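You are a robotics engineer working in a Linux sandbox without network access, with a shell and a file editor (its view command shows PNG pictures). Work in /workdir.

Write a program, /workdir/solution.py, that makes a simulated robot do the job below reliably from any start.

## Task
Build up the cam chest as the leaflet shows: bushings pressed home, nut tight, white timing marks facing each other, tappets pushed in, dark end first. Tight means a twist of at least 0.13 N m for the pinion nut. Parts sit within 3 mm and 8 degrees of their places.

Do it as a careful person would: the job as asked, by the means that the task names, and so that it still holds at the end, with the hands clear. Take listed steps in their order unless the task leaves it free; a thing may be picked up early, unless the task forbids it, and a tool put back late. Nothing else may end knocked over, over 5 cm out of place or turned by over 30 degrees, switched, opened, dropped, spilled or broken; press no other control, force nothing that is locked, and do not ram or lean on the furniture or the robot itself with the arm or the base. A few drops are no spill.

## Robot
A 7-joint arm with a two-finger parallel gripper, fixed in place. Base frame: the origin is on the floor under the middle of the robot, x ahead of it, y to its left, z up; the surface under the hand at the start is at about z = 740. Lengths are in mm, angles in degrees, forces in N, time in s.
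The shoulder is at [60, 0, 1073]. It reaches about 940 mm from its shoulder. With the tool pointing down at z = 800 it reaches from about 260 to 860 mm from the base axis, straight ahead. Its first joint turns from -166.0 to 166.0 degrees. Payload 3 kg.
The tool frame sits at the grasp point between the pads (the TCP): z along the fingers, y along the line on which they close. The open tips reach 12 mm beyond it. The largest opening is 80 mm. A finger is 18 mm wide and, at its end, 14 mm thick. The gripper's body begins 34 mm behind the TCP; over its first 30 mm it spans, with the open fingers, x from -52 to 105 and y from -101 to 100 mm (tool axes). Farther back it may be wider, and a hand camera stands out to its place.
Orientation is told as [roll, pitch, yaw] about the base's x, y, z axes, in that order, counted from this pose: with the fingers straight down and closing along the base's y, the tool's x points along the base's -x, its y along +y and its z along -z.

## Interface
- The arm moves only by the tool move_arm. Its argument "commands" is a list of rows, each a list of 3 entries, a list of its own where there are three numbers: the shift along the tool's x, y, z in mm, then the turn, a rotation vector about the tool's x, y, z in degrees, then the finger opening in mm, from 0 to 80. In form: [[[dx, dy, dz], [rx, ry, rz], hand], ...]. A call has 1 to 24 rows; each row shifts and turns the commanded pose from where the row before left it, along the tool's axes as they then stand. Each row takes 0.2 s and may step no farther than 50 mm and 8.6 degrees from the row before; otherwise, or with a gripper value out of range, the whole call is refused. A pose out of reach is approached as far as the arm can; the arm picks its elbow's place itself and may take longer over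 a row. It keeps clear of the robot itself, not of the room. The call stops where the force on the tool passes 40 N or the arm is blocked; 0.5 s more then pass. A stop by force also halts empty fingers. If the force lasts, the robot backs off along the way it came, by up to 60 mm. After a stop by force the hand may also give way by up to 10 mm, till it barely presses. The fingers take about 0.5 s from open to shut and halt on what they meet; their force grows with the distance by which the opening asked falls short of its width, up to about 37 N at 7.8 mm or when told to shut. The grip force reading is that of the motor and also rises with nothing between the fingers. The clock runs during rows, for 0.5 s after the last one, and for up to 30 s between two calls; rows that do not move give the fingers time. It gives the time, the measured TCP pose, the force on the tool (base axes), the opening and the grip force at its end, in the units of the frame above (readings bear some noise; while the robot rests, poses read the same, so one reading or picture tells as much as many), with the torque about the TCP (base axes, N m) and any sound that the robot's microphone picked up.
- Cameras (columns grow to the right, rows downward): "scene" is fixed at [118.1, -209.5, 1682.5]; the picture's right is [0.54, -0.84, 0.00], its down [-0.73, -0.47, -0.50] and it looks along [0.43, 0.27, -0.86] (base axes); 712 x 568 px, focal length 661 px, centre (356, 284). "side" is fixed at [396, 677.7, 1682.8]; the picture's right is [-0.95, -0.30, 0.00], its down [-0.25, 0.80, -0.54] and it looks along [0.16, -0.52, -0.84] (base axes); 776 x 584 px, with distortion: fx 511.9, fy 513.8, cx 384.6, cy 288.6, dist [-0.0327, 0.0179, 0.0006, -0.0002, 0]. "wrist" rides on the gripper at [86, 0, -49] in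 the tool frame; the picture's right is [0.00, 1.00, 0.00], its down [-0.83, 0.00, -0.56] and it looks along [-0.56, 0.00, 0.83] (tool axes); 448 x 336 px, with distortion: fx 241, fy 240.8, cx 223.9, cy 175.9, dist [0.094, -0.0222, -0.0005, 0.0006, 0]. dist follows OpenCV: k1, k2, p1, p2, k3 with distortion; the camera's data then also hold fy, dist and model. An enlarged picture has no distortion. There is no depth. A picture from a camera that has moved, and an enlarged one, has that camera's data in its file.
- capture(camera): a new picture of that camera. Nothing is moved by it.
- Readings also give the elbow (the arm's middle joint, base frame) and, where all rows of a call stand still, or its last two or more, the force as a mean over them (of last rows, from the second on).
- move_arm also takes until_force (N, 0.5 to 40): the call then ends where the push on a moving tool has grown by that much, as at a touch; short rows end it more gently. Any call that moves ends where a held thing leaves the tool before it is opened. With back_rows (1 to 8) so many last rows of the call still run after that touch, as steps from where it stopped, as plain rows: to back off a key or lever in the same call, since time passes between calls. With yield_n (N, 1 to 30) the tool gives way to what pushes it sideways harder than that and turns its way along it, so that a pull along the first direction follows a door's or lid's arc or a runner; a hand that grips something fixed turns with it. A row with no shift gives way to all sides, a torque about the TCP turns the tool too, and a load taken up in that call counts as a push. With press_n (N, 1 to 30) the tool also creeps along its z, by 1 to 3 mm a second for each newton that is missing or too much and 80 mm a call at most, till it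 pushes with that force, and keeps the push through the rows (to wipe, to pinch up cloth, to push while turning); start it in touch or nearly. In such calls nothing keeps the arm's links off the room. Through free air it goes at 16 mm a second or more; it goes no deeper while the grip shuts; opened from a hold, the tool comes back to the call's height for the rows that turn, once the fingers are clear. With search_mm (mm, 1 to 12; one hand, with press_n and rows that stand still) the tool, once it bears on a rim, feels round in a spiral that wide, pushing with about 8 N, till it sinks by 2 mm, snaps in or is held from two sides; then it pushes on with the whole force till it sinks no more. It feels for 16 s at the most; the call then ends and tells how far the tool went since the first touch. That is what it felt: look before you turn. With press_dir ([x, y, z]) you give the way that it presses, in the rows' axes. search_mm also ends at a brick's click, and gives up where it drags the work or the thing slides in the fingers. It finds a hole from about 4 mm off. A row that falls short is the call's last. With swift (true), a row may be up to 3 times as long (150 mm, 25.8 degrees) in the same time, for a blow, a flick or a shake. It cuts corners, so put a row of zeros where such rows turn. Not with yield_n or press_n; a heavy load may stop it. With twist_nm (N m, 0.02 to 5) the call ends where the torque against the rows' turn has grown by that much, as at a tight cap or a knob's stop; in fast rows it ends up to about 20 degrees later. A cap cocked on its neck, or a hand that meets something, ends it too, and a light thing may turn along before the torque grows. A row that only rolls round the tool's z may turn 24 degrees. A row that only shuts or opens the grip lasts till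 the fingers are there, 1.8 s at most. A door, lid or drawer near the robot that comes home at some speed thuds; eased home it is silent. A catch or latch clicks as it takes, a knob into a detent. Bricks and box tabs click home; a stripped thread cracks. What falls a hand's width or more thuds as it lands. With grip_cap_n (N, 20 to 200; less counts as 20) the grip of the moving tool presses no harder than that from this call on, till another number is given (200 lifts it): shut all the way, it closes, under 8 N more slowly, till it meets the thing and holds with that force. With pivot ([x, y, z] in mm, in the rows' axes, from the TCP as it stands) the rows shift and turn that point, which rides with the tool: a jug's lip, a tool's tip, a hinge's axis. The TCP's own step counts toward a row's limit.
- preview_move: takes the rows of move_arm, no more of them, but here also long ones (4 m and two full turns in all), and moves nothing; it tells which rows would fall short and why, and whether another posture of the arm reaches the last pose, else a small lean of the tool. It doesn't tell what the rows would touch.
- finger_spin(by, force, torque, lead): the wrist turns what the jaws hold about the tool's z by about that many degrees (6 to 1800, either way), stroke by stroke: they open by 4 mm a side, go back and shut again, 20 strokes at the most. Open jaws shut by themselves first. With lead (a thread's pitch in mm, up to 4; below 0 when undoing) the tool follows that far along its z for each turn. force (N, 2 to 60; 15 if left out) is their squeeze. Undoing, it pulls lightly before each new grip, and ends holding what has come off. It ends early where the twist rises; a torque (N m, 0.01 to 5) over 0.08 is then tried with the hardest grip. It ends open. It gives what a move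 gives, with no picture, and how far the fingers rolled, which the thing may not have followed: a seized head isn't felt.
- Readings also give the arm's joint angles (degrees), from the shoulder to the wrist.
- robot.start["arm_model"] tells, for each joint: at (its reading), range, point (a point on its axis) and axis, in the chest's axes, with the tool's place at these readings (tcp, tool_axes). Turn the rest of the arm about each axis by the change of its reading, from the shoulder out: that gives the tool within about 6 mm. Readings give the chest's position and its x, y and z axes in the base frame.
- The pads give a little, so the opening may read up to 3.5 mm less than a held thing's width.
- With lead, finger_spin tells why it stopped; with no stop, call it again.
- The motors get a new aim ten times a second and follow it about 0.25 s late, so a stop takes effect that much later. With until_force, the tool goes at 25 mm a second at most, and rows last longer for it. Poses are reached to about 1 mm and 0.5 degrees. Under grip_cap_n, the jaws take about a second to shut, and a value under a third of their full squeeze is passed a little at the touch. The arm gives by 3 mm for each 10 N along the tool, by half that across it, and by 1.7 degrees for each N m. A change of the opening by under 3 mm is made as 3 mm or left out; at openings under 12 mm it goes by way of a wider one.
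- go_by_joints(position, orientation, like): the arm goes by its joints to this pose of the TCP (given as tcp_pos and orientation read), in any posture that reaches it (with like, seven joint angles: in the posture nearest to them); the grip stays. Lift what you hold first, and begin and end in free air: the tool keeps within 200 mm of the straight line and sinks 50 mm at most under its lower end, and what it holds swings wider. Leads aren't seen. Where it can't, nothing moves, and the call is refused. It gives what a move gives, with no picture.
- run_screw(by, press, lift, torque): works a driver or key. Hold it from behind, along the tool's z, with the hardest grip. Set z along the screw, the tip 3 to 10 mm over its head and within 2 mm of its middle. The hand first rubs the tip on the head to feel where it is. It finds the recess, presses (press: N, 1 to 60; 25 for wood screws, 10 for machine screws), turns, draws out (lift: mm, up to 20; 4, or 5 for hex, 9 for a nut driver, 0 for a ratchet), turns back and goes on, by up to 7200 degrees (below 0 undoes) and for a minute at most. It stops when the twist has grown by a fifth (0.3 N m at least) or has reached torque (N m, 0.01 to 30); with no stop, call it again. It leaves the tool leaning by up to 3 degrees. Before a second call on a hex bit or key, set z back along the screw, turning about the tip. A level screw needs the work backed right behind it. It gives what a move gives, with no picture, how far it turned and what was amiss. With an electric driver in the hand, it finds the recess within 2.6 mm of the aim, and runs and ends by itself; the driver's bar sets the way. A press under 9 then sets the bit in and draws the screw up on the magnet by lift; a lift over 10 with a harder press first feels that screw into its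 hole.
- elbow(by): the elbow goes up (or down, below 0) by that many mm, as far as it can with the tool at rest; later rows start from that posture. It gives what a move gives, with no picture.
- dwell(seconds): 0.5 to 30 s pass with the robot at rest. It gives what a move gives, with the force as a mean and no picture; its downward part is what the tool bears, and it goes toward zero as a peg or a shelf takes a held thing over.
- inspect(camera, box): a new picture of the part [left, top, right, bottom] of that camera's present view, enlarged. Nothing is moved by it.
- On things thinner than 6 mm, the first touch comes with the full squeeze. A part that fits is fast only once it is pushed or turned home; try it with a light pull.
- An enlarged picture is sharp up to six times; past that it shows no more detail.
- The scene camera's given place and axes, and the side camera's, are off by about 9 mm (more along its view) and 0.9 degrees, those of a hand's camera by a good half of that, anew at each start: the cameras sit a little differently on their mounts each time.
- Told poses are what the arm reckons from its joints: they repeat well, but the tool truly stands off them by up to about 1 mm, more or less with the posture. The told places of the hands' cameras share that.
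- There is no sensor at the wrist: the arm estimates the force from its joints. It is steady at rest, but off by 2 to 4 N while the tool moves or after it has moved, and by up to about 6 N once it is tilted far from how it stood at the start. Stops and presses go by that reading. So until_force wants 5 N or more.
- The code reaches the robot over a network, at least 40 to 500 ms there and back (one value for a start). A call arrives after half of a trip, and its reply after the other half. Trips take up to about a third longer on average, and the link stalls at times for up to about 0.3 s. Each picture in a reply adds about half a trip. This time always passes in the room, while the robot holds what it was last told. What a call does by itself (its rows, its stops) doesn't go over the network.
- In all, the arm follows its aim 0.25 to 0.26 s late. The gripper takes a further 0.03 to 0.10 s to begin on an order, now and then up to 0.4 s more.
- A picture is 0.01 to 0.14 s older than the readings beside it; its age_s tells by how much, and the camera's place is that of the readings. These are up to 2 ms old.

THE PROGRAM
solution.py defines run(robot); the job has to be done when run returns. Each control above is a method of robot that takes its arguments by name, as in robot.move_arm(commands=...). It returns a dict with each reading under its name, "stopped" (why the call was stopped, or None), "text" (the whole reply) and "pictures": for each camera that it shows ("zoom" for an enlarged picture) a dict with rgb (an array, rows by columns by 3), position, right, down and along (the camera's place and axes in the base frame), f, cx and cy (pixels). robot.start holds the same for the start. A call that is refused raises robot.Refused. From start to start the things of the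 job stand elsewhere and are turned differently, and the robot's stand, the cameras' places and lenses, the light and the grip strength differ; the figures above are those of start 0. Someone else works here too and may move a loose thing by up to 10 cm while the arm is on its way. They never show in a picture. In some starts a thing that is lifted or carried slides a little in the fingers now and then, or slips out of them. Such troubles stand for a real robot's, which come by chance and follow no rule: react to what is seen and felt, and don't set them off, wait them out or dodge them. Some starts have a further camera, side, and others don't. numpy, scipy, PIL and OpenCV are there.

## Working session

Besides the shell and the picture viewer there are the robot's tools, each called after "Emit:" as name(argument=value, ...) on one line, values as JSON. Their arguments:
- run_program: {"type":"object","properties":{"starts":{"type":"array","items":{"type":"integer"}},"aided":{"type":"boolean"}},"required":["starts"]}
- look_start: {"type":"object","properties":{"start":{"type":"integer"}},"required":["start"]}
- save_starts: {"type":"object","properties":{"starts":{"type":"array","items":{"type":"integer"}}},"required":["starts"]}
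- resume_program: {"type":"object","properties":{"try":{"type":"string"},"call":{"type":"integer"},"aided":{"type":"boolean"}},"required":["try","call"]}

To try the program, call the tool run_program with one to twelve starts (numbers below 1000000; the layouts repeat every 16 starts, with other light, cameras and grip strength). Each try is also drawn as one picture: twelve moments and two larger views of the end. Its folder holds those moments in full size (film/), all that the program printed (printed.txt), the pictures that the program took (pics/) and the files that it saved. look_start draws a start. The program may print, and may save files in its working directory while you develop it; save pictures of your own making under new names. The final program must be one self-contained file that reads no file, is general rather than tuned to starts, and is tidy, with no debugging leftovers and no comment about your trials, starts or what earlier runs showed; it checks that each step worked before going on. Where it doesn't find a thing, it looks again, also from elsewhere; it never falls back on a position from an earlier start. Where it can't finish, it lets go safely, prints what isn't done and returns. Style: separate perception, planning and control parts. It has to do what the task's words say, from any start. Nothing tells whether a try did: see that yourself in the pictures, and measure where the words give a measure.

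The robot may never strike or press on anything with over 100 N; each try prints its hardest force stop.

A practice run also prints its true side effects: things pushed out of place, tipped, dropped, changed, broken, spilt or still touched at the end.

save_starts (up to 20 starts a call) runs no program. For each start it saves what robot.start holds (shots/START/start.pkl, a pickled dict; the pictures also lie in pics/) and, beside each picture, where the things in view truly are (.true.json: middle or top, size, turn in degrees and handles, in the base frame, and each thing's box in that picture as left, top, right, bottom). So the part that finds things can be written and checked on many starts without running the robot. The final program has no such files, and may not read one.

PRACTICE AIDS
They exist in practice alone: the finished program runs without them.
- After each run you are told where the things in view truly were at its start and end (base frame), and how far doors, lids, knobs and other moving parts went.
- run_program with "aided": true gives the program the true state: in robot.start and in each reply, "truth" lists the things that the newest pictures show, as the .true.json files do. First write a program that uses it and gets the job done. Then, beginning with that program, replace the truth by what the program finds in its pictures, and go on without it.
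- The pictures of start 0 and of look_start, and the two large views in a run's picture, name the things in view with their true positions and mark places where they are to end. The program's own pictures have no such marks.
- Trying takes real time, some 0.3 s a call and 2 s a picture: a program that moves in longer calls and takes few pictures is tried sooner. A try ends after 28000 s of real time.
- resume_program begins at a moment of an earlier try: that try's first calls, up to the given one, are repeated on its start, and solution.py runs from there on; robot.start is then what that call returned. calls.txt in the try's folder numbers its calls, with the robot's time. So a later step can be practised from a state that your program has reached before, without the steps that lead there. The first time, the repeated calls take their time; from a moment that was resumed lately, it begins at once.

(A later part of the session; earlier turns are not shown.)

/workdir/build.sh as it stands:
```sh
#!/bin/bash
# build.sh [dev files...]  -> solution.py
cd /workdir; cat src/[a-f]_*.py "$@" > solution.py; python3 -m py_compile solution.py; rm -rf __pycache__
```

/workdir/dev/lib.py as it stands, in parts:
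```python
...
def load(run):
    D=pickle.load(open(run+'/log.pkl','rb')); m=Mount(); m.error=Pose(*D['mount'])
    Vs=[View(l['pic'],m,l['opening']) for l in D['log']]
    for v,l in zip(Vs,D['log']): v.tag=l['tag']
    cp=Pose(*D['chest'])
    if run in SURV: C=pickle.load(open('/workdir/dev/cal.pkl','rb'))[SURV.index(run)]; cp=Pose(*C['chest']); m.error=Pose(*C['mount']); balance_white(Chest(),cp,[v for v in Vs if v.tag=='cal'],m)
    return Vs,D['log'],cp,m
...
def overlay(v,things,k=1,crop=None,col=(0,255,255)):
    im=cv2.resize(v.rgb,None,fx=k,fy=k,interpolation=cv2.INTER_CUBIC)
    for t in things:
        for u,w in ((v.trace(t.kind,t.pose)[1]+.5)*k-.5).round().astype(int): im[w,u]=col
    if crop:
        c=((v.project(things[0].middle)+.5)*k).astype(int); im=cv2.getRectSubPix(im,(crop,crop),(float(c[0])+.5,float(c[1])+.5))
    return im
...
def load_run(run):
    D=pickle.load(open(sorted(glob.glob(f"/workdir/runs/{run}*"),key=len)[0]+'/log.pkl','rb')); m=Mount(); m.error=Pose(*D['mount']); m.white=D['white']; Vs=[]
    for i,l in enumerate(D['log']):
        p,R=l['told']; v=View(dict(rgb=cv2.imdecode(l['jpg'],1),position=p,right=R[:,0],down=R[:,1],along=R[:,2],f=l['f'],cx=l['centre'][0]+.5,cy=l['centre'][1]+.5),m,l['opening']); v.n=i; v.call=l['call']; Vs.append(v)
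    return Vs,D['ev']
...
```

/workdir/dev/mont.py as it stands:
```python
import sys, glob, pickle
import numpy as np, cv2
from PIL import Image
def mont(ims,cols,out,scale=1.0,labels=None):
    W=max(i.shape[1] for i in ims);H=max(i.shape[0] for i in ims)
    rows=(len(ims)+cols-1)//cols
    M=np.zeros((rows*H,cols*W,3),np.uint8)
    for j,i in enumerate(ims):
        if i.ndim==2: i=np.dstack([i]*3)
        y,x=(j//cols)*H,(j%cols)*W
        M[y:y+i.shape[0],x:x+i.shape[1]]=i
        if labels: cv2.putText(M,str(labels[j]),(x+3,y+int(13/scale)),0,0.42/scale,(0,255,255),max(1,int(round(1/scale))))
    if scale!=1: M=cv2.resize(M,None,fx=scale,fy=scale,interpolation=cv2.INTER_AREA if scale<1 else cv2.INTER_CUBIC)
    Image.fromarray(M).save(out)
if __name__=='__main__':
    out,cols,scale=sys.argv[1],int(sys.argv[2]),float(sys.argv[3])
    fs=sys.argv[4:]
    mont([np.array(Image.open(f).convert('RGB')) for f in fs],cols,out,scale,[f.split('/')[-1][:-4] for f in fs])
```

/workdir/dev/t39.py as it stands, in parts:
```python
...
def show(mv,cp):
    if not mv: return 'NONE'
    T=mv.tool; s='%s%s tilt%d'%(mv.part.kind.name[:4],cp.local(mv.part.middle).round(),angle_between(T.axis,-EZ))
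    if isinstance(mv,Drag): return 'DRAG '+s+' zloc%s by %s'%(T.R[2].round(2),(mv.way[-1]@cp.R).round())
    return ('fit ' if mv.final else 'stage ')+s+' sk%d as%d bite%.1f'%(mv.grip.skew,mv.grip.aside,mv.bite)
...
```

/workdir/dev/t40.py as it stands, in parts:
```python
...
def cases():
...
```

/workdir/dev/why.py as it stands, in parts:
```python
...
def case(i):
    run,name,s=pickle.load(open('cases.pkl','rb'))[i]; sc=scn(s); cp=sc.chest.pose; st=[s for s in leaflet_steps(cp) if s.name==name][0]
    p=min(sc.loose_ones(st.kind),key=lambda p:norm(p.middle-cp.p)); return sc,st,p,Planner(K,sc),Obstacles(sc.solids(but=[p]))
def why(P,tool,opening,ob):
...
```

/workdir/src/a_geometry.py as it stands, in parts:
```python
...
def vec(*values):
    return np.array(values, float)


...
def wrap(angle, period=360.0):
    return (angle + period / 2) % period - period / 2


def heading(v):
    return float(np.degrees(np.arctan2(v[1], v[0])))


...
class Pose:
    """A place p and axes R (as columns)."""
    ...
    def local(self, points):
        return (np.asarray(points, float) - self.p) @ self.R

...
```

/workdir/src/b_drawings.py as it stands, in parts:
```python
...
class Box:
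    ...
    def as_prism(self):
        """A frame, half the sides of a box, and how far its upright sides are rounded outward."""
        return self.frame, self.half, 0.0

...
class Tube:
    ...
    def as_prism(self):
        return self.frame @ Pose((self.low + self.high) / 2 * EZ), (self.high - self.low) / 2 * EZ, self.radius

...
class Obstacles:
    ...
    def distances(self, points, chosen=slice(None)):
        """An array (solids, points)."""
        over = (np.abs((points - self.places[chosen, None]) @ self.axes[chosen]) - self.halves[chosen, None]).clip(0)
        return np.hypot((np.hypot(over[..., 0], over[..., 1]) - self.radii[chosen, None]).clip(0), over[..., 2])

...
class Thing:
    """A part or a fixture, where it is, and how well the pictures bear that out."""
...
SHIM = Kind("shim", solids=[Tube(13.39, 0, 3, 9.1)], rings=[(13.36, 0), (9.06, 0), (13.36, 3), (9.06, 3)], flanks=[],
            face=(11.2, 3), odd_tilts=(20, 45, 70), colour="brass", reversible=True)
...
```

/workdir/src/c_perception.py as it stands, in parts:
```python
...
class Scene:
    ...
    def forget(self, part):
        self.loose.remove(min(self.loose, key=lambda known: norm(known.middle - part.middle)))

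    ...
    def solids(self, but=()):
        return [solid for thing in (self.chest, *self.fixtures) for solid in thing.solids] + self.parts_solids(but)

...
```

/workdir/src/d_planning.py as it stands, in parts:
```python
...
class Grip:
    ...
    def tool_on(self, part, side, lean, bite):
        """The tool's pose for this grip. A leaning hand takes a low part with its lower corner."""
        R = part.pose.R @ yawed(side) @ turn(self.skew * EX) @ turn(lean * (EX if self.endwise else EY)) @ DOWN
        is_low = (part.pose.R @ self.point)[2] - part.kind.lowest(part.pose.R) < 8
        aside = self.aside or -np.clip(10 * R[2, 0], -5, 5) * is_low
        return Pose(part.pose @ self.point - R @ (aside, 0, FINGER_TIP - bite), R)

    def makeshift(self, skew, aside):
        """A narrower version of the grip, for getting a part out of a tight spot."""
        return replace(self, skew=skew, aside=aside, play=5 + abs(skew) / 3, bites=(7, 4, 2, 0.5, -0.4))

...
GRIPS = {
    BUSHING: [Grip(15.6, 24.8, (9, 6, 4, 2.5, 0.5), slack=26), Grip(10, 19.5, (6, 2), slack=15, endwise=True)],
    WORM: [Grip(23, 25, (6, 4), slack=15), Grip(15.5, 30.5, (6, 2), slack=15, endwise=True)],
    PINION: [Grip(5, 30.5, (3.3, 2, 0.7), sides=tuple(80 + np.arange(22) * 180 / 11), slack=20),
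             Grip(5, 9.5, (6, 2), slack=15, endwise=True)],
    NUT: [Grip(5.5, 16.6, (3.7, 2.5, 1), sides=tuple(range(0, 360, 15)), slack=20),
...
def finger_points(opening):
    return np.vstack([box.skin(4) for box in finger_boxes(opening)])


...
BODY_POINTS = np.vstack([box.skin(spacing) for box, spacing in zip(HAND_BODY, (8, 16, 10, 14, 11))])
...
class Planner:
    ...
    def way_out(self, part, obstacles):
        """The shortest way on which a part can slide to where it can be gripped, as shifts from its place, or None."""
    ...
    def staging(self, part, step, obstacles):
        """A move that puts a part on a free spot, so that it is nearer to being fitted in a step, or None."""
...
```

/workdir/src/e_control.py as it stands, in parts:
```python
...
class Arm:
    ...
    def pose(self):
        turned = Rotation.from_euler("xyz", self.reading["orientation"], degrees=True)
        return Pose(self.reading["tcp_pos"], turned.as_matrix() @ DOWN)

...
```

```bash
cd /workdir; cat src/e*.py
```

```text
# ======================================================================================
# Control
# ======================================================================================

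class Mishap(Exception):
    """Something didn't go as planned."""


class Refusal(Mishap):
    """The robot refused a call, and nothing has moved."""


class Arm:
    """The robot's controls, in terms of poses. `aim` follows the commanded pose, from which the rows count."""

    def __init__(self, robot):
        self.robot, self.reading = robot, robot.start
        self.lens, self.mount = robot.start["pictures"]["wrist"], Mount()
        self.aim, self.asked_opening = self.pose, 80.0

    @property
    def pose(self):
        turned = Rotation.from_euler("xyz", self.reading["orientation"], degrees=True)
        return Pose(self.reading["tcp_pos"], turned.as_matrix() @ DOWN)

    @property
    def joints(self):
        return np.array(self.reading["joint angles"], float)

    @property
    def opening(self):
        return self.reading["opening"]

    def call(self, control, aim=None, **arguments):
        """Works a control that should end at some aim. False if the call was stopped."""
        try:
            self.reading = getattr(self.robot, control)(**arguments)
        except self.robot.Refused as refusal:
            raise Refusal(f"the robot refused a move: {refusal}") from None
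        self.aim = self.pose if self.reading["stopped"] or aim is None else aim.towards(self.pose, 0.25)
        return not self.reading["stopped"]

    def follow(self, goal, step, **guards):
        """Goes straight towards a pose, by rows of at most that many mm. False if it was stopped on the way."""
        start = self.aim
        count = int(max(norm(goal.p - start.p) / step, norm(turn_of(start.R.T @ goal.R)) / 6)) + 1
        for first in range(0, count, 24):
            poses = [start.towards(goal, (i + 1) / count) for i in range(first, min(count, first + 24))]
            rows = [[a.local(b.p).tolist(), turn_of(a.R.T @ b.R).tolist(), self.asked_opening]
                    for a, b in itertools.pairwise([self.aim, *poses])]
            if not self.call("move_arm", poses[-1], commands=rows, **guards):
                return False
        return True

    def line(self, goal, step=30):
        """Goes straight to a pose through free air."""
        if not self.follow(goal, step):
            raise Mishap(f"the arm was stopped: {self.reading['stopped']}")

    def feel(self, goal, step=1.2, force=7):
        """Goes slowly towards a pose till it touches something. Gives the distance that is left."""
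        way = unit(goal.p - self.aim.p)
        arrived = self.follow(goal, step, until_force=force)
        left = (goal.p - self.pose.p) @ way
        if not arrived:
            self.aim = goal.shifted(-left * way)
        return left

    def settle(self, goal):
        """Repeats an aim till the arm, which sticks a little, is at just that height."""
        for _ in range(5):
            if abs(self.pose.p[2] - goal.p[2]) > 0.45:
                self.line(goal)

    def jump(self, pose, joints):
        orientation = Rotation.from_matrix(pose.R @ DOWN).as_euler("xyz", degrees=True).tolist()
        if not self.call("go_by_joints", pose, position=pose.p.tolist(), orientation=orientation, like=joints.tolist()):
            raise Mishap(f"the arm was stopped: {self.reading['stopped']}")

    def set_opening(self, opening):
        if opening != self.asked_opening:
            self.asked_opening = float(opening)
            self.line(self.aim)

    def spin(self, by, torque, lead):
        """Screws on what is between the fingers. True once it holds that torque."""
        self.call("finger_spin", by=by, force=25, torque=torque, lead=lead)
        self.asked_opening = self.opening
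        return "rose to the torque" in self.reading["text"]

    def zoom(self, pixel, factor):
        """An enlarged picture round that pixel of the hand camera."""
        size = vec(*self.lens["rgb"].shape[1::-1])
        half = size / 2 / factor
        middle = np.clip(pixel, half, size - half)
        reply = self.robot.inspect(camera="wrist", box=np.r_[middle - half, middle + half].tolist())
        return View(reply["pictures"]["zoom"], self.mount, self.opening)

    def view(self, point, width):
        """A picture that shows about so many mm round a point."""
        local = (self.pose @ TOLD_CAMERA @ self.mount.error).local(point)
        flat = cv2.projectPoints(local[None], np.zeros(3), np.zeros(3), np.eye(3), self.lens.get("dist"))[0].ravel()
        factor = self.lens["rgb"].shape[1] / self.lens["f"] * local[2] / width
        return self.zoom(vec(self.lens["cx"], self.lens["cy"]) + self.lens["f"] * flat, np.clip(factor, 1.15, 6))

    def close_up(self, part):
        return self.view(part.middle, 45 + 1.7 * max(part.kind.length, 2 * part.kind.radius))

    def quarters(self):
        """The hand camera's whole view, in four enlarged pictures."""
        rows, columns = self.lens["rgb"].shape[:2]
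        return [self.zoom(corner, 1.85) for corner in itertools.product((0, columns), (0, rows))]


class Worker:
    """Moves the arm about the scene."""

    def __init__(self, arm, planner):
        self.arm, self.planner, self.scene = arm, planner, planner.scene

    def travel(self, goal, load=()):
        """Goes through free air to a pose, with the elbow up."""
        route = self.planner.route(self.arm.joints, goal, round(self.arm.opening), load)
        if route is None:
            raise Mishap("there is no clear way to the next pose")
        for pose, joints in route:
            self.swing_to(pose, joints)

    def swing_to(self, pose, joints):
        """Goes straight by the joints. A way that the robot doesn't find at once is gone by halves."""
        halfway = (self.arm.joints + joints) / 2
        try:
            self.arm.jump(pose, joints)
        except Refusal:
            if np.abs(joints - halfway).max() < 10:
                self.arm.line(pose, 10)
            else:
                self.swing_to(self.planner.kinematics.forward(halfway)[0], halfway)
                self.swing_to(pose, joints)

    def reaches(self, goal):
        try:
            self.travel(goal)
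        except Mishap:
            return False
        return True

    def rise(self):
        self.arm.line(self.planner.hover(self.arm.aim))

    def approach(self, goal, step):
        """Goes to a pose just over the work: straight if it is near, else by way of free air."""
        aim = self.arm.aim
        if norm(goal.p - aim.p) > 70 or angle_between(goal.R[:, 1], aim.R[:, 1]) > 15:
            self.rise()
            self.travel(self.planner.hover(goal))
            self.arm.line(goal.raised(24))
        self.arm.line(goal, step)


class Scout(Worker):
    """Carries the camera round the bench and keeps the scene up to date. Patience: how many looks may be in vain."""

    visited, patience = (), 36

    def find_chest(self):
        for station in self.planner.lookouts():
            if self.reaches(station):
                view = self.arm.zoom((0, 0), 1)
                if pose := spot_chest(self.scene.chest.kind, view, self.scene.bench):
                    return pose
        raise Mishap("the cam chest can't be seen")

    def measure_chest(self):
        """Finds the chest's exact pose and the camera's mount. Gives the views that it took for this."""
        chest, mount = self.scene.chest, self.arm.mount
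        chest.pose = self.find_chest()
        views, sightings = [], []
        for station in self.planner.chest_stations():
            if self.reaches(station):
                wide = self.arm.view(chest.pose @ vec(10, 0, 60), 500)
                sightings.append((wide, spot_chest(chest.kind, wide, self.scene.bench)))
                views += [self.arm.view(chest.pose @ vec(10, y, 60), 210) for y in (-60, 60)]
        rough = calibrate_roughly(chest.kind, chest.pose, [sighting for sighting in sightings if sighting[1]], mount)
        chest.pose, support = calibrate(chest.kind, rough, views, mount)
        if support < 0.5:
            raise Mishap("the cam chest can't be measured")
        balance_white(chest.kind, chest.pose, views, mount)
        return views

    def sweep_bench(self):
        return [view for _ in filter(self.reaches, self.planner.survey_stations()) for view in self.arm.quarters()]

    def survey(self):
        chest = self.scene.chest
        close, views = self.measure_chest(), self.sweep_bench()
        chest.pose, _ = calibrate(chest.kind, chest.pose, close + views, self.arm.mount)
        self.scene.find_fixtures(views)
        self.take_stock(views)

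    def look_round(self, place, wide=False):
        """Views of a place from three sides."""
        self.arm.set_opening(80)
        views = []
        for _ in itertools.islice(filter(self.reaches, self.planner.stations_round(place, 280 if wide else 220)), 3):
            views += self.arm.quarters() if wide else [self.arm.view(place, 170)]
        return views

    def take_stock(self, views, place=None, radius=0):
        """Looks for the missing parts in the views, and from close by where these leave a doubt."""
        scene = self.scene
        doubts = (part.middle for part in Finder(scene, views, place, radius).take_stock()
                  if scene.missing(part.kind) and all(norm(part.middle - visited) > 30 for visited in self.visited))
        for doubt in itertools.islice(doubts, 1 + sum(map(scene.missing, NEEDED))):
            self.visited += (doubt,)
            Finder(scene, self.look_round(doubt), doubt).take_stock()

    def ever_wider(self, place):
        """Sets of views to search, each with a place and the radius round it that is gone through thoroughly."""
        in_chest, on_trays = self.planner.nooks()
        close = self.look_round(place)
        self.scene.recount(close)
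        yield close, place, 0
        yield close, place, 80
        wide = self.look_round(place, wide=True)
        yield wide, place, 0
        yield from ((self.look_round(nook), nook, 80) for nook in in_chest)
        yield self.sweep_bench(), None, 0
        yield wide, place, 160
        on_trays.sort(key=lambda nook: norm(nook - place))
        yield from ((self.look_round(nook), nook, 60) for nook in on_trays[:4])

    def search(self, kind, place):
        """Looks for a missing part, and for any that it has knocked away, beginning at the place where it was last."""
        scene, self.visited = self.scene, ()
        lacking = {other: scene.missing(other) - (other is kind) for other in NEEDED}
        for look in self.ever_wider(place):
            self.take_stock(*look)
            if self.patience == 0 or all(scene.missing(other) <= count for other, count in lacking.items()):
                return
            self.patience -= 1

    def part_in(self, step):
        """The part that is in a step's place or nearly, if any, as seen from here or else from three other sides."""
        part, way = Thing(step.kind, step.home), step.short + 14
        seen = self.scene.lined_up(part, way, [self.arm.close_up(part)])
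        if step.is_home(seen):
            return seen
        return self.scene.lined_up(part, way, self.look_round(step.home @ (step.kind.length * EZ)))


class Fitter(Worker):
    """Handles the parts.

    `move` is the one that it works on, `hold` the part's pose in the tool's frame while it is held, and `place` where
    the part was last known to be free.
    """

    move = hold = place = None

    @property
    def held(self):
        return Thing(self.move.part.kind, self.arm.pose @ self.hold)

    def carry(self, goal):
        """Carries the held part to 25 mm over a pose. Gives how far its leading end has moved in the fingers."""
        arm, before, tool = self.arm, self.hold, goal.raised(25) @ self.hold.inverse()
        load = [self.hold @ solid.skin(10) for solid in self.move.part.kind.solids]
        outset, *stops = self.planner.low_way(arm.joints, arm.aim, tool, round(arm.opening), load)
        arm.line(outset)
        if self.check_hold() < 2:
            for stop in stops:
                self.travel(stop, load)
            arm.line(tool)
            self.check_hold()
        return norm(self.hold.p - before.p)

    def look_at(self, part):
        view = self.arm.close_up(part)
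        if self.scene.showing(part, [view]) and not self.scene.still_there(part, [view]):
            raise Mishap(f"the {part.kind.name} isn't where it was")
        return view

    def gauge(self, tool, opening):
        """Feels for a shim's top with the fingertips. Gives the pose in which they clasp it, but not its rest."""
        arm = self.arm
        arm.set_opening(18)
        arm.line(tool.raised(7), 6)
        if not 2 < arm.feel(tool.raised(-3), 0.7, 6) < 8:
            raise Mishap("the shim can't be felt")
        top = arm.pose.p[2] - tool.p[2]
        arm.line(tool.raised(top + 4), 3)
        arm.set_opening(opening)
        return tool.raised(top - 2)

    def pick(self, move):
        """Takes a part, after a last look at it from above and from close by."""
        arm, part, grip = self.arm, move.part, move.grip
        self.move, self.place = move, part.middle
        self.travel(self.planner.hover(move.standoff))
        arm.set_opening(grip.opening)
        above = self.look_at(part)
        arm.line(move.standoff)
        seen = self.scene.refit(part, [above, self.look_at(part)])
        tool = move.tool.shifted(seen.pose @ grip.point - part.pose @ grip.point)
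        is_fine = part.kind is SHIM and move.bite < 1 and angle_between(tool.axis, -seen.pose.axis) < 3
        if is_fine:
            tool = self.gauge(tool, grip.opening)
        if arm.feel(tool, 3) > 2 and arm.feel(tool) > 2:
            raise Mishap(f"the fingers met something on the way to the {part.kind.name}")
        if is_fine:
            arm.settle(tool)
        arm.set_opening(0)
        if abs(arm.opening - grip.width) > 3.5 + abs(grip.skew) / 6:
            raise Mishap(f"the fingers shut to {arm.opening} mm on the {part.kind.name}")
        self.move, self.hold = replace(move, part=seen, tool=tool), grip.clamped(arm.pose.inverse() @ seen.pose)
        arm.line(arm.aim.raised(22), 6)

    def drag(self, move):
        """Slides a part along with the shut fingertips, which bear on it by the give of the arm."""
        arm, part = self.arm, move.part
        self.move, self.place = move, part.middle
        self.travel(self.planner.hover(move.tool))
        self.look_at(part)
        arm.set_opening(0)
        arm.line(move.tool.raised(60))
        if arm.feel(move.tool.raised(6), 4) > 2 or arm.feel(move.tool.raised(-16)) > 19:
            raise Mishap(f"the fingers met something on the way to the {part.kind.name}")
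        arm.line(arm.aim.raised(-2))
        start = arm.aim
        for shift in move.way:
            self.place = part.middle + shift
            if arm.feel(start.shifted(shift), 3, 20) > 4:
                break
        arm.line(arm.aim.raised(22), 6)
        self.rise()

    def has_slipped(self):
        """Whether the fingers have shut on nothing. The part is then to be looked for under them."""
        if self.hold and self.arm.opening < self.move.grip.width / 2:
            self.hold, self.place = None, vec(*self.held.middle[:2], self.scene.bench + 20)
        return self.hold is None

    def check_hold(self):
        """Sees how the part sits in the fingers now. Gives how far its leading end has moved in them."""
        if self.has_slipped():
            raise Mishap(f"the {self.move.part.kind.name} slipped out of the fingers")
        before, view = self.hold, self.arm.close_up(self.held)
        screens = self.scene.screens() + self.scene.parts_solids()
        self.hold = sight_in_hand(self.held.kind, before, self.move.grip.point, view, screens)
        return norm(self.hold.p - before.p)

    def release(self):
        self.place, self.hold = self.held.middle, None
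        self.arm.set_opening(self.move.grip.opening)
        self.arm.line(self.arm.aim.shifted(-24 * self.arm.aim.axis), 8)

    def put_down(self, target):
        """Sets the held part down at a pose on the bench or on a tray."""
        if not any(self.carry(target) < 2 for _ in range(3)):
            raise Mishap(f"the {self.held.kind.name} sits badly in the fingers")
        self.arm.feel(target @ self.hold.inverse())
        self.release()
        self.rise()

    def back_out(self):
        """After a mishap, ends with the hand empty and high. A part that is still held is put aside,
        and failing that it is lowered onto whatever is under it."""
        arm = self.arm
        for attempt in range(4):
            try:
                arm.line(arm.aim)
                if self.has_slipped():
                    arm.set_opening(max(arm.asked_opening, min(80, arm.opening + 6)))
                elif attempt > 1:
                    arm.feel(arm.aim.raised(self.scene.bench - arm.aim.p[2]), 3)
                    self.release()
                arm.line(arm.aim.raised(24), 8)
                if self.hold:
                    tool = self.move.part.pose @ self.move.grip.clamped(self.hold).inverse()
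                    self.put_down(self.planner.resting_place(replace(self.move, tool=tool)))
                self.rise()
                return
            except Mishap as mishap:
                print(f"While backing out, {mishap}")
        raise Mishap("the hand can't get clear")

    def offer(self, step):
        """Brings the held part to the mouth of its place. Gives the goal that it is lined up with."""
        obstacles = Obstacles(self.scene.solids())
        for _ in range(4):
            goal = self.planner.best_goal(step, self.hold, self.move.grip, obstacles, (0, 1.5, 3))
            if goal is None:
                break
            mouth = step.mouth(goal)
            if self.carry(mouth) < 2:
                tool = mouth @ self.hold.inverse()
                if self.arm.feel(tool, 5, 10) > 5 and self.arm.feel(tool) > 5:
                    raise Mishap(f"something is in the {step.kind.name}'s way")
                return goal
        raise Mishap(f"the {step.kind.name} sits badly in the fingers")

    def ease_in(self, goal):
        """Slides the held part along its axis to a goal. Where it catches, it is eased off and tried a little aside."""
        left = self.arm.feel(goal @ self.hold.inverse())
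        for nudge in NUDGES:
            if left < 1.5 or self.has_slipped():
                return
            tool = goal @ nudge @ self.hold.inverse()
            self.arm.line(tool.shifted((left + 2) * goal.axis), 1.5)
            left = self.arm.feel(tool)

    def slide_in(self, step):
        for _ in range(3):
            goal = self.offer(step)
            mouth = self.arm.aim
            self.ease_in(goal)
            self.check_hold()
            if goal.local(self.held.pose.p)[2] < 3:
                return
            self.arm.line(mouth, 4)
        raise Mishap(f"the {step.kind.name} doesn't go in")

    def press_bushing(self, step):
        """Presses on the flange with the tips of the fingers."""
        arm = self.arm
        top = self.planner.upright(step.home @ ((BUSHING.length + FINGER_TIP) * EZ), 12, arm.aim)
        arm.set_opening(12)
        for force in (30, 36):
            self.approach(top.raised(12), 4)
            arm.feel(top.raised(-17), 1.25, force)
            if arm.pose.p[2] < top.p[2] + 1.5 and "snap" in arm.reading.get("heard", ""):
                return
        if arm.pose.p[2] > top.p[2] + 1.5:
            raise Mishap("the bushing doesn't go home")

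    def tighten_nut(self, step):
        """Spins the nut down its thread, with the fingers following it, till it is tight."""
        arm, opening = self.arm, GRIPS[NUT][0].opening
        seated = self.planner.upright(step.home @ ((FINGER_TIP + 6) * EZ), opening, arm.aim)
        if self.hold:
            self.place, self.hold = step.home.p, None
            arm.spin(720, NUT_TORQUE, NUT_LEAD)
        else:
            arm.set_opening(opening)
            self.approach(seated.raised(24), 8)
        stops = 0
        for _ in range(8):
            arm.feel(Pose(seated.p, swing(arm.aim.axis, -EZ) @ arm.aim.R))
            stops = stops + 1 if arm.spin(900, NUT_TORQUE, 0.1) else 0
            if stops == 2:
                return
        raise Mishap("the nut doesn't get tight")

    def push_tappet(self, step):
        """Pushes on the tappet's end with the side of the shut fingers till it meets its cam."""
        arm, out = self.arm, step.home.axis
        end = hand_down(step.home @ ((TAPPET.length + 9) * EZ) + 6 * EZ, heading(-out))
        start = end.shifted((step.short + 16) * out)
        self.approach(start.raised(24), 15)
        arm.set_opening(0)
        if arm.feel(start, 4) < 3:
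            for _ in range(2):
                arm.feel(end.shifted(-6 * out), 2, 8)
            arm.line(arm.aim.shifted(14 * out))

    FINISHES = {BUSHING: press_bushing, NUT: tighten_nut, TAPPET: push_tappet}

    def finish(self, step):
        """Drives home a part that doesn't drop into its place."""
        if step.kind in self.FINISHES:
            self.FINISHES[step.kind](self, step)
        self.rise()

    def carry_out(self, step, move):
        if isinstance(move, Drag):
            self.drag(move)
        elif move.final:
            self.pick(move)
            self.slide_in(step)
            if step.kind is not NUT:
                self.release()
            self.finish(step)
        else:
            self.pick(move)
            self.put_down(move.target)

    def manages(self, action, step, *arguments):
        """Whether an action went through. If it didn't, the hand backs out."""
        try:
            action(step, *arguments)
            return True
        except Mishap as mishap:
            print(f"{step.name}: {mishap}")
            self.back_out()
            return False
```

```bash
cd /workdir/dev; cat t40.py; echo ------; cat t42.py; echo -----; cat why.py; echo; cat ed.py
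```

```text
# collect failed plans into cases.pkl and draw height maps
from lib import *
def cases():
    out=[]
    for run in sorted(glob.glob('/workdir/runs/01[5-9]*')+glob.glob('/workdir/runs/0[2-9]*')):
        if not os.path.exists(run+'/log.pkl'): continue
        D=pickle.load(open(f'{run}/log.pkl','rb')); E=[e for e in D['ev'] if e['ev']=='plan']; name=None; L=[]; seen=set()
        for l in open(f'{run}/out.txt'):
            if l.startswith('STEP'): name=l[5:].split(' cpu')[0]
            if l.startswith('  plan'): L.append([name,'None' in l])
            if l.startswith('GAVE') and 'too often' in l: L[-1][1]=True
        for e,(name,bad) in zip(E,L):
            sc=scn(e['scene']); st=[s for s in leaflet_steps(sc.chest.pose) if s.name==name][0]
            if bad and sc.loose_ones(st.kind) and name not in seen: seen.add(name); out.append((os.path.basename(run),name,e['scene']))
    return out
C=cases(); pickle.dump(C,open('cases.pkl','wb')); ims=[]
for i,(run,name,s) in enumerate(C):
    sc=scn(s); cp=sc.chest.pose; st=[s for s in leaflet_steps(cp) if s.name==name][0]; p=min(sc.loose_ones(st.kind),key=lambda p:norm(p.middle-cp.p)); c=cp.local(p.middle)
    ob=Obstacles(sc.solids(but=[p])); g=np.arange(110,-110,-2.); P=np.stack(np.meshgrid(c[0]+g,c[1]+g,0,indexing='ij'),-1).reshape(-1,3); H=np.zeros(len(P)); near=ob.distances(p.middle[None])[:,0]<170
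    for z in (4,10,14,20,30,39,45,60,70,78,90,100): H[(ob.distances(cp@(P+z*EZ),near)==0).any(0)]=z+15
    im=cv2.resize(cv2.applyColorMap((H.reshape(len(g),-1)*2.2).astype(np.uint8),cv2.COLORMAP_TURBO)[...,::-1].copy(),None,fx=3,fy=3,interpolation=0); cv2.circle(im,(166,166),int(p.kind.radius*1.5),(255,255,255),2); cv2.putText(im,'%d %s %s'%(i,run[-2:],name),(3,16),0,.55,(255,255,255),2); ims.append(im)
mont(ims,3,'/tmp/v.png',1)
------
# plan the cases of cases.pkl
from why import *
from t39 import show
for i in map(int,sys.argv[1:]):
    sc,st,p,P,ob=case(i); cp=sc.chest.pose
    for _ in range(4):
        t=time.time(); mv=P.plan(st); print(i,show(mv,cp),'lee',P.leeway,'%.0fs'%(time.time()-t),flush=True)
        if not isinstance(mv,Drag): break
        sc.forget(mv.part); sc.loose.append(Thing(mv.part.kind,mv.part.pose.shifted(mv.way[-1])))
-----
from lib import *
from collections import Counter
K=Kinematics(pickle.load(open('/workdir/shots/1/start.pkl','rb')))
def case(i):
    run,name,s=pickle.load(open('cases.pkl','rb'))[i]; sc=scn(s); cp=sc.chest.pose; st=[s for s in leaflet_steps(cp) if s.name==name][0]
    p=min(sc.loose_ones(st.kind),key=lambda p:norm(p.middle-cp.p)); return sc,st,p,Planner(K,sc),Obstacles(sc.solids(but=[p]))
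def why(P,tool,opening,ob):
    if tool.axis[2]>-.4 or K.is_too_far(tool): return 'far'
    f,b=tool@finger_points(opening),tool@BODY_POINTS
    if f[:,2].min()<P.scene.bench+.7 or b[:,2].min()<P.scene.bench+6: return 'bench'
    if (ob.gaps(f)<1).any(): return 'fing'
    if (ob.gaps(b)<6).any(): return 'body%d'%ob.gaps(b).min()
    a=K.solve(P.hover(tool)); j=K.solve(tool,a)
    if min(K.margin(a),K.margin(j))<3: return 'ik'
    if P.arm_gap(j,ob)<0: return 'arm'
    if not P.can_rise(tool,a): return 'rise'
    return 'ok'
if __name__=='__main__':
  for i in map(int,sys.argv[1:]):
    sc,st,p,P,ob=case(i); g=GRIPS[p.kind][0]; cp=sc.chest.pose
    print(i,p.kind.name,'z %.1f'%(p.pose.p[2]-sc.bench),'leaflet',cp.local(sc.fixtures[0].pose.p).round(),Counter(why(P,g.tool_on(p,s,-angle_between(p.pose.axis,EZ),g.bites[1]),g.opening,ob) for s in range(0,360,10)))
    t=time.time(); T=P.touches(p,ob); print('   touches',len(T),[round(c,1) for c,_ in T[:3]],'%.0fs'%(time.time()-t))

def sub(f,a,b):
    s=open(f).read(); assert s.count(a)==1,(f,a,s.count(a)); open(f,'w').write(s.replace(a,b))
A,B,C,D,E,F=('/workdir/src/'+n for n in('a_geometry.py','b_drawings.py','c_perception.py','d_planning.py','e_control.py','f_job.py'))
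```

```bash
cd /workdir; ./build.sh; cd dev; cat lib.py; export OMP_NUM_THREADS=1; timeout 500 python t40.py; python - <<'E'
import pickle
for i,c in enumerate(pickle.load(open('/workdir/dev/cases.pkl','rb'))): print(i,c[0],c[1])
E
```

```text
import glob,pickle,time,json,sys,os
for f in sorted(glob.glob('/workdir/src/[a-z]*.py')): exec(compile(open(f).read(),f,'exec'))
from mont import mont
np.set_printoptions(suppress=True,precision=2,linewidth=160)
SURV=sorted(glob.glob('/workdir/runs/00[678]_start*'),key=lambda r:int(r.split('start')[1])%16)
def load(run):
    D=pickle.load(open(run+'/log.pkl','rb')); m=Mount(); m.error=Pose(*D['mount'])
    Vs=[View(l['pic'],m,l['opening']) for l in D['log']]
    for v,l in zip(Vs,D['log']): v.tag=l['tag']
    cp=Pose(*D['chest'])
    if run in SURV: C=pickle.load(open('/workdir/dev/cal.pkl','rb'))[SURV.index(run)]; cp=Pose(*C['chest']); m.error=Pose(*C['mount']); balance_white(Chest(),cp,[v for v in Vs if v.tag=='cal'],m)
    return Vs,D['log'],cp,m
def mosaic(Vs,cp,z,res,X=(-330,400),Y=(-560,600)):
    xs=np.arange(X[1],X[0],-res); ys=np.arange(Y[1],Y[0],-res)
    P=cp@np.stack([*np.meshgrid(xs,ys,indexing='ij'),np.full((len(xs),len(ys)),z)],-1)
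    out=np.zeros(P.shape,np.uint8); best=np.full(P.shape[:2],1e9)
    for v in Vs:
        uv=v.project(P); d=norm((P-v.camera.p)[...,:2]); l=v.camera.local(P)
        ok=v.shows(uv)&(d<best)&~((l[...,1]/l[...,2]>.3)&(np.abs(l[...,0]/l[...,2])>.27))
        im=cv2.remap(v.rgb,uv.astype(np.float32),None,cv2.INTER_LINEAR); out[ok]=im[ok]; best[ok]=d[ok]
    return out
def overlay(v,things,k=1,crop=None,col=(0,255,255)):
    im=cv2.resize(v.rgb,None,fx=k,fy=k,interpolation=cv2.INTER_CUBIC)
    for t in things:
        for u,w in ((v.trace(t.kind,t.pose)[1]+.5)*k-.5).round().astype(int): im[w,u]=col
    if crop:
        c=((v.project(things[0].middle)+.5)*k).astype(int); im=cv2.getRectSubPix(im,(crop,crop),(float(c[0])+.5,float(c[1])+.5))
    return im
KINDS={k.name:k for k in [*GEARS.values(),BUSHING,WORM,PINION,NUT,SHIM,TAPPET]}
FIX={f.name:f for f in [LEAFLET,*TRAYS]}
def load_scene(k):
    D=pickle.load(open(f'/workdir/dev/scene{k}.pkl','rb')); sc=Scene(Thing(Chest(),Pose(*D['chest'])))
    sc.fixtures=[Thing(FIX[n],Pose(p,R)) for n,p,R in D['fix']]; sc.loose=[sc.at_rest(Thing(KINDS[n],Pose(p,R))) for n,p,R in D['loose']]
    return sc
def load_run(run):
    D=pickle.load(open(sorted(glob.glob(f"/workdir/runs/{run}*"),key=len)[0]+'/log.pkl','rb')); m=Mount(); m.error=Pose(*D['mount']); m.white=D['white']; Vs=[]
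    for i,l in enumerate(D['log']):
        p,R=l['told']; v=View(dict(rgb=cv2.imdecode(l['jpg'],1),position=p,right=R[:,0],down=R[:,1],along=R[:,2],f=l['f'],cx=l['centre'][0]+.5,cy=l['centre'][1]+.5),m,l['opening']); v.n=i; v.call=l['call']; Vs.append(v)
    return Vs,D['ev']
def th(t): return Thing({**KINDS,**FIX}[t[0]],Pose(t[1],t[2]),t[3])
def scn(D):
    sc=Scene(Thing(Chest(),Pose(*D['chest']))); sc.fixtures,sc.loose,sc.fitted=([th(t) for t in D[k]] for k in('fix','loose','fitted')); return sc
0 015_start32 blue shim
1 015_start33 blue shim
2 015_start35 red bushing
3 015_start38 worm
4 015_start38 blue shim
5 015_start44 pinion
6 015_start44 blue shim
7 015_start45 blue shim
8 016_start49 pinion
9 016_start50 pinion
10 016_start52 red shim
11 016_start53 pinion
12 016_start55 red shim
13 016_start55 yellow shim
14 016_start57 blue shim
15 017_start73 blue shim
```

```bash
cd /workdir; ls runs/017_start73; tail -40 runs/017_start73/out.txt | cut -c1-220; ls runs/017_start73/ov | tail -5; ls runs/017_start73/pics | tail -12
```

```text
calls.txt
film
film.png
log.pkl
out.txt
ov
pics
printed.txt
solution.py
    #689 1233s release  [ 580.  -158.2  859.9] e [-0.2 -0.1  0.7] F [-1.3, 0.4, -1.8] op 32.1 0.0  
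    #690 1234s rise  [ 580.3 -158.1  939.7] e [ 0.1  0.  -0. ] F [-0.4, -0.6, -0.7] op 32.1 0.0  
  HOME True shim [280] [-0.03 -0.01 -0.82] [ 0. -0. -0.] 0.79
STEP blue shim cpu 375
  plan shim(37,-174,5 t18 0.50) 35s lee6 ('DRAG', 21, array([88., 16., -0.]))
    #692 1267s drag/travel  [ 604.2 -304.1  939.7] e [-0.6 -0.2 -0. ] F [-1.3, -0.7, -0.2] op 32.1 0.1  
  refit shim [281] d [0.22 0.43 0.16] [-0.7  0.6 -1.5] sup 0.52
    #694 1268s drag/set_opening  [ 604.3 -303.9  939.6] e [-0.4  0.  -0.1] F [-0.9, -0.8, -0.5] op 0.0 22.3  
    #695 1269s drag  [ 605.3 -304.1  828.1] e [ 0.5 -0.2  0.4] F [-0.3, -0.2, 0.0] op 0.0 22.4  
    #696 1272s drag/feel [7] [ 605.2 -304.5  774.2] e [ 0.4 -0.6  0.5] F [-1.0, -0.6, -0.2] op 0.0 22.1  
    #697 1275s drag/feel [7] [ 605.  -304.6  764.8] e [ 0.2 -0.7 13.1] F [-0.7, -0.3, 1.2] op 0.0 22.5 stopped in row 11=the force on the tool chang  
    #698 1276s drag  [ 605.1 -304.8  764.6] e [ 0.2 -0.8  1.8] F [-1.5, 0.1, 4.5] op 0.0 22.4  
    #699 1277s drag/feel [20] [ 605.2 -304.8  764.6] e [ 0.3 -0.6  1.3] F [-1.3, 0.0, 4.3] op 0.0 21.9  
    #700 1278s drag/feel [20] [ 612.8 -305.3  763.9] e [-0.1 -1.1  0.6] F [-2.8, -0.2, 4.7] op 0.0 22.3  
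    #701 1279s drag/feel [20] [ 621.  -305.1  763.2] e [ 0.1 -0.9 -0.1] F [-1.6, 0.1, 2.0] op 0.0 22.2  
    #702 1280s drag/feel [20] [ 629.  -303.8  761.8] e [ 0.1  0.4 -1.5] F [-1.6, -0.5, 0.3] op 0.0 22.8  
    #703 1282s drag/feel [20] [ 636.7 -304.6  762.2] e [-0.2 -0.4 -1.1] F [-2.1, 0.1, -0.9] op 0.0 22.6  
    #704 1283s drag/feel [20] [ 645.4 -299.9  762.6] e [ 0.5  0.3 -0.7] F [-2.0, -0.1, 0.0] op 0.0 22.6  
    #705 1284s drag/feel [20] [ 652.8 -300.9  763.4] e [-0.1 -0.7  0.1] F [-2.7, -0.4, -1.3] op 0.0 22.5  
    #706 1285s drag/feel [20] [ 660.8 -299.6  762.9] e [-0.1  0.6 -0.4] F [-2.4, -0.3, 0.8] op 0.0 22.1  
    #707 1286s drag/feel [20] [ 668.3 -300.5  763.2] e [-0.6 -0.3 -0.1] F [-1.9, -0.3, 0.6] op 0.0 22.3  
    #708 1288s drag/feel [20] [ 676.7 -299.9  763.1] e [-0.2  0.3 -0.2] F [-1.3, -1.0, 0.1] op 0.0 22.2  
    #709 1289s drag/feel [20] [ 685.  -296.4  763.3] e [ 0.1 -0.2  0. ] F [-1.3, -1.0, -0.3] op 0.0 22.5  
    #710 1290s drag/feel [20] [ 690.1 -294.1  763.6] e [-2.8 -5.9  0.3] F [-6.7, -9.6, 0.6] op 0.0 22.2  
    #711 1292s drag  [ 694.  -288.   785.2] e [ 1.8  1.7 -0.1] F [-0.2, -1.1, -0.8] op 0.0 22.3  
    #712 1293s drag/rise  [ 693.2 -288.6  939.6] e [ 0.5  0.6 -0.1] F [-0.4, -0.8, -0.2] op 0.0 22.2  
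    #713 1294s search/look_round/set_opening  [ 693.5 -288.6  939.7] e [0.7 0.5 0. ] F [-0.6, -0.7, -0.7] op 80.0 0.1  
    #714 1298s search/look_round/travel  [ 655.2 -265.9  903.1] e [-0.5  0.4 -0.4] F [0.1, -0.2, 0.5] op 80.0 0.0  
    #716 1302s search/look_round/travel  [ 682.5 -338.4  903.4] e [-0.7  0.1 -0.1] F [0.2, 0.8, -1.6] op 80.0 0.1  
    #718 1304s search/look_round/travel  [ 755.5 -311.1  903.3] e [ 0.1 -0.2 -0.2] F [-1.3, -0.5, -0.6] op 80.0 0.1  
  stock [282] 3 r0 1s shim(57,-171,1 t0 0.58) | doubt
  plan None 33s lee3 None
    #720 1337s search/look_round/travel  [ 612.1 -350.6  899.6] e [-0.1 -0.3  0.4] F [-0.8, -0.6, 0.1] op 80.0 0.1  
    #722 1340s search/look_round/travel  [ 588.6 -277.   899.8] e [-0.5 -0.4  0.6] F [0.1, -0.3, -1.2] op 80.0 0.1  
    #724 1346s search/look_round/travel  [ 685.9 -327.5  899.4] e [ 0.  -0.3  0.2] F [-1.2, -0.2, -1.2] op 80.0 0.1  
  stock [285] 3 r0 1s shim(57,-171,1 t0 0.57) | doubt
  plan None 33s lee3 None
Stopped, as no shim can be reached. Not done: blue shim, red tappet, yellow tappet, green tappet, blue tappet.
FINISHED
real 2441 cpu 478 clock 1346
277_hand.jpg
278_hand.jpg
279_hand.jpg
280_home.jpg
281_refit.jpg
767_zoom.json
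767_zoom.png
769_zoom.json
769_zoom.png
771_zoom.json
771_zoom.png
774_zoom.json
774_zoom.png
776_zoom.json
776_zoom.png
778_zoom.json
778_zoom.png
```

```bash
cd /workdir/dev; cat > a.py <<'E'
from lib import *
R='/workdir/runs/017_start73/'
ims=[cv2.imread(R+'ov/281_refit.jpg')[...,::-1]]+[cv2.imread(R+'pics/%d_zoom.png'%n)[...,::-1] for n in (767,769,771,774,778)]
ims=[cv2.resize(np.ascontiguousarray(i),(448,336)) for i in ims]
mont(ims,3,'/tmp/v.png',1)
E
OMP_NUM_THREADS=1 timeout 100 python a.py
```

```text
(no output)
```

View /tmp/v.png

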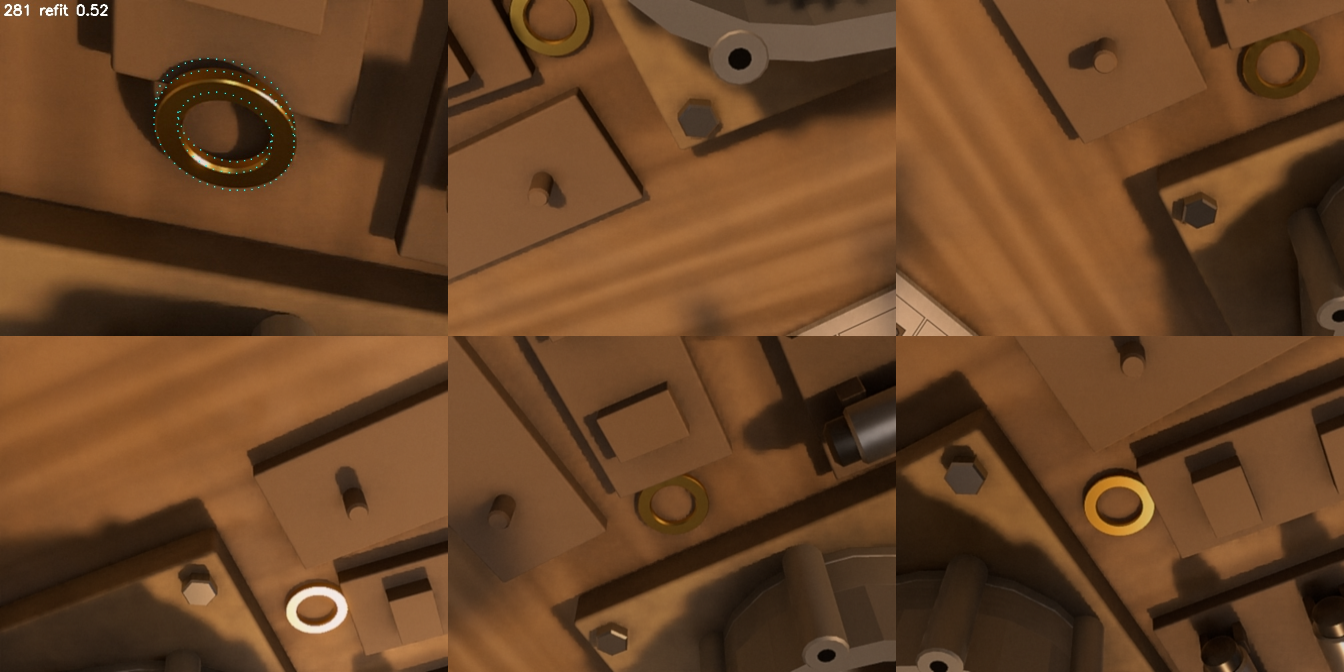

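```bash
cd /workdir/dev; cat > a.py <<'E'
from why import *
sc,st,p,P,ob=case(15); g=GRIPS[p.kind][0]; cp=sc.chest.pose
print('part',cp.local(p.middle),'z',p.pose.p[2]-sc.bench,'bench',sc.bench, 'chest', cp.p, cp.yaw)
for f in sc.fixtures: print(f.kind.name,cp.local(f.pose.p),wrap(f.pose.yaw-cp.yaw))
S=sc.solids(but=[p])
gm=g.makeshift(0,0)
for s in range(0,360,10):
    t=gm.tool_on(p,s,0,0.5)
    f,b=t@finger_points(gm.opening),t@BODY_POINTS
    df,db=ob.distances(f).min(1),ob.distances(b).min(1)
    print(s,'close dir %.0f'%wrap(heading(t.R[:,1])-cp.yaw),why(P,t,gm.opening,ob),'f %.1f'%df.min(),cp.local(S[df.argmin()].as_prism()[0].p).round(),'b %.1f'%db.min(),cp.local(S[db.argmin()].as_prism()[0].p).round())
t0=time.time(); w=P.way_out(p,ob); print(None if w is None else (w@cp.R).round(),time.time()-t0)
E
OMP_NUM_THREADS=1 timeout 200 python a.py
```

```text
part [  57.05 -171.78    1.5 ] z 0.0 bench 739.7084385161633 chest [ 580.33 -130.17  739.71] 0.031088505968656113
leaflet [210.85 -28.24   0.  ] 11.32377981696905
tappet tray [ -38.9  -250.06    0.  ] -1.5349451491108823
shim tray [  36.03 -274.78   -0.  ] -0.04160233741336583
gear tray [ -0.04 251.06  -0.  ] 0.56849740082842
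bushing tray [ 25.76 374.97   0.  ] -90.62670863124089
worm tray [ 112.47 -269.59    0.  ] 2.547653487103247
0 close dir 90 fing f 0.0 [  47. -126.   33.] b 0.0 [  47. -126.   33.]
10 close dir 100 fing f 0.0 [  47. -126.   33.] b 0.0 [  23. -132.   33.]
20 close dir 110 fing f 0.0 [  23. -132.   33.] b 0.0 [  23. -132.   33.]
30 close dir 120 fing f 0.0 [  47. -126.   33.] b 0.0 [  23. -132.   33.]
40 close dir 130 fing f 0.0 [  23. -132.   33.] b 0.0 [-34. -72.  38.]
50 close dir 140 fing f 0.0 [20. -0.  6.] b 0.0 [-34. -72.  38.]
60 close dir 150 fing f 0.0 [ 112. -270.    4.] b 0.0 [-34. -72.  38.]
70 close dir 160 fing f 0.0 [ 112. -270.    4.] b 0.0 [-34. -72.  38.]
80 close dir 170 fing f 0.0 [ 112. -270.    4.] b 0.0 [  47. -126.   33.]
90 close dir -180 fing f 0.0 [  36. -275.    4.] b 0.0 [  47. -126.   33.]
100 close dir -170 fing f 0.0 [  36. -275.    4.] b 0.0 [  23. -132.   33.]
110 close dir -160 fing f 0.0 [  36. -275.    4.] b 0.0 [  23. -132.   33.]
120 close dir -150 fing f 0.0 [  36. -275.    4.] b 0.0 [  23. -132.   33.]
130 close dir -140 fing f 0.0 [20. -0.  6.] b 0.0 [  23. -132.   33.]
140 close dir -130 fing f 0.0 [20. -0.  6.] b 0.0 [  23. -132.   33.]
150 close dir -120 fing f 0.0 [20. -0.  6.] b 0.0 [  23. -132.   33.]
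160 close dir -110 fing f 0.0 [20. -0.  6.] b 0.0 [  23. -132.   33.]
170 close dir -100 fing f 0.0 [20. -0.  6.] b 0.0 [  47. -126.   33.]
180 close dir -90 fing f 0.0 [  47. -126.   33.] b 0.0 [  47. -126.   33.]
190 close dir -80 fing f 0.0 [  47. -126.   33.] b 0.0 [  23. -132.   33.]
200 close dir -70 fing f 0.0 [  23. -132.   33.] b 0.0 [  23. -132.   33.]
210 close dir -60 fing f 0.0 [  47. -126.   33.] b 0.0 [  23. -132.   33.]
220 close dir -50 fing f 0.0 [  23. -132.   33.] b 0.0 [-34. -72.  38.]
230 close dir -40 fing f 0.0 [20. -0.  6.] b 0.0 [-34. -72.  38.]
240 close dir -30 fing f 0.0 [ 112. -270.    4.] b 0.0 [-34. -72.  38.]
250 close dir -20 fing f 0.0 [ 112. -270.    4.] b 0.0 [-34. -72.  38.]
260 close dir -10 fing f 0.0 [ 112. -270.    4.] b 0.0 [ 86. -45.  33.]
270 close dir 0 fing f 0.0 [  36. -275.    4.] b 0.0 [ 21. -79.  76.]
280 close dir 10 fing f 0.0 [  36. -275.    4.] b 0.0 [ 21. -79.  57.]
290 close dir 20 fing f 0.0 [  36. -275.    4.] b 0.0 [ 21. -79.  57.]
300 close dir 30 fing f 0.0 [  36. -275.    4.] b 0.0 [ 21. -79.  57.]
310 close dir 40 fing f 0.0 [20. -0.  6.] b 0.0 [-34. -72.  38.]
320 close dir 50 fing f 0.0 [20. -0.  6.] b 0.0 [-34. -72.  38.]
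330 close dir 60 fing f 0.0 [20. -0.  6.] b 0.0 [-34. -72.  38.]
340 close dir 70 fing f 0.0 [20. -0.  6.] b 0.0 [  47. -126.   33.]
350 close dir 80 fing f 0.0 [20. -0.  6.] b 0.0 [  47. -126.   33.]
None 0.5668795108795166
```

```bash
cd /workdir/dev; cat > a.py <<'E'
from why import *
from t39 import show
sc,st,p,P,ob=case(15); g=GRIPS[p.kind][0]; cp=sc.chest.pose
Vs,ev=load_run('017_start73')
mont([overlay(v,[p,*sc.fixtures[1:],sc.chest],2) for v in Vs[-3:]+Vs[-4:-3]],2,'/tmp/v.png',1)
for x,y in ((40,-164.5),(50,-165),(30,-163)):
    q=Thing(SHIM,Pose(cp@vec(x,y,0),p.pose.R)); sc.forget(p)
    t0=time.time(); mv=P.staging(q,st,ob); print(x,y,show(mv,cp),time.time()-t0,flush=True)
E
OMP_NUM_THREADS=1 timeout 400 python a.py
```

```text
40 -164.5 NONE 3.3972229957580566
50 -165 NONE 3.340465784072876
30 -163 NONE 3.15216326713562
```

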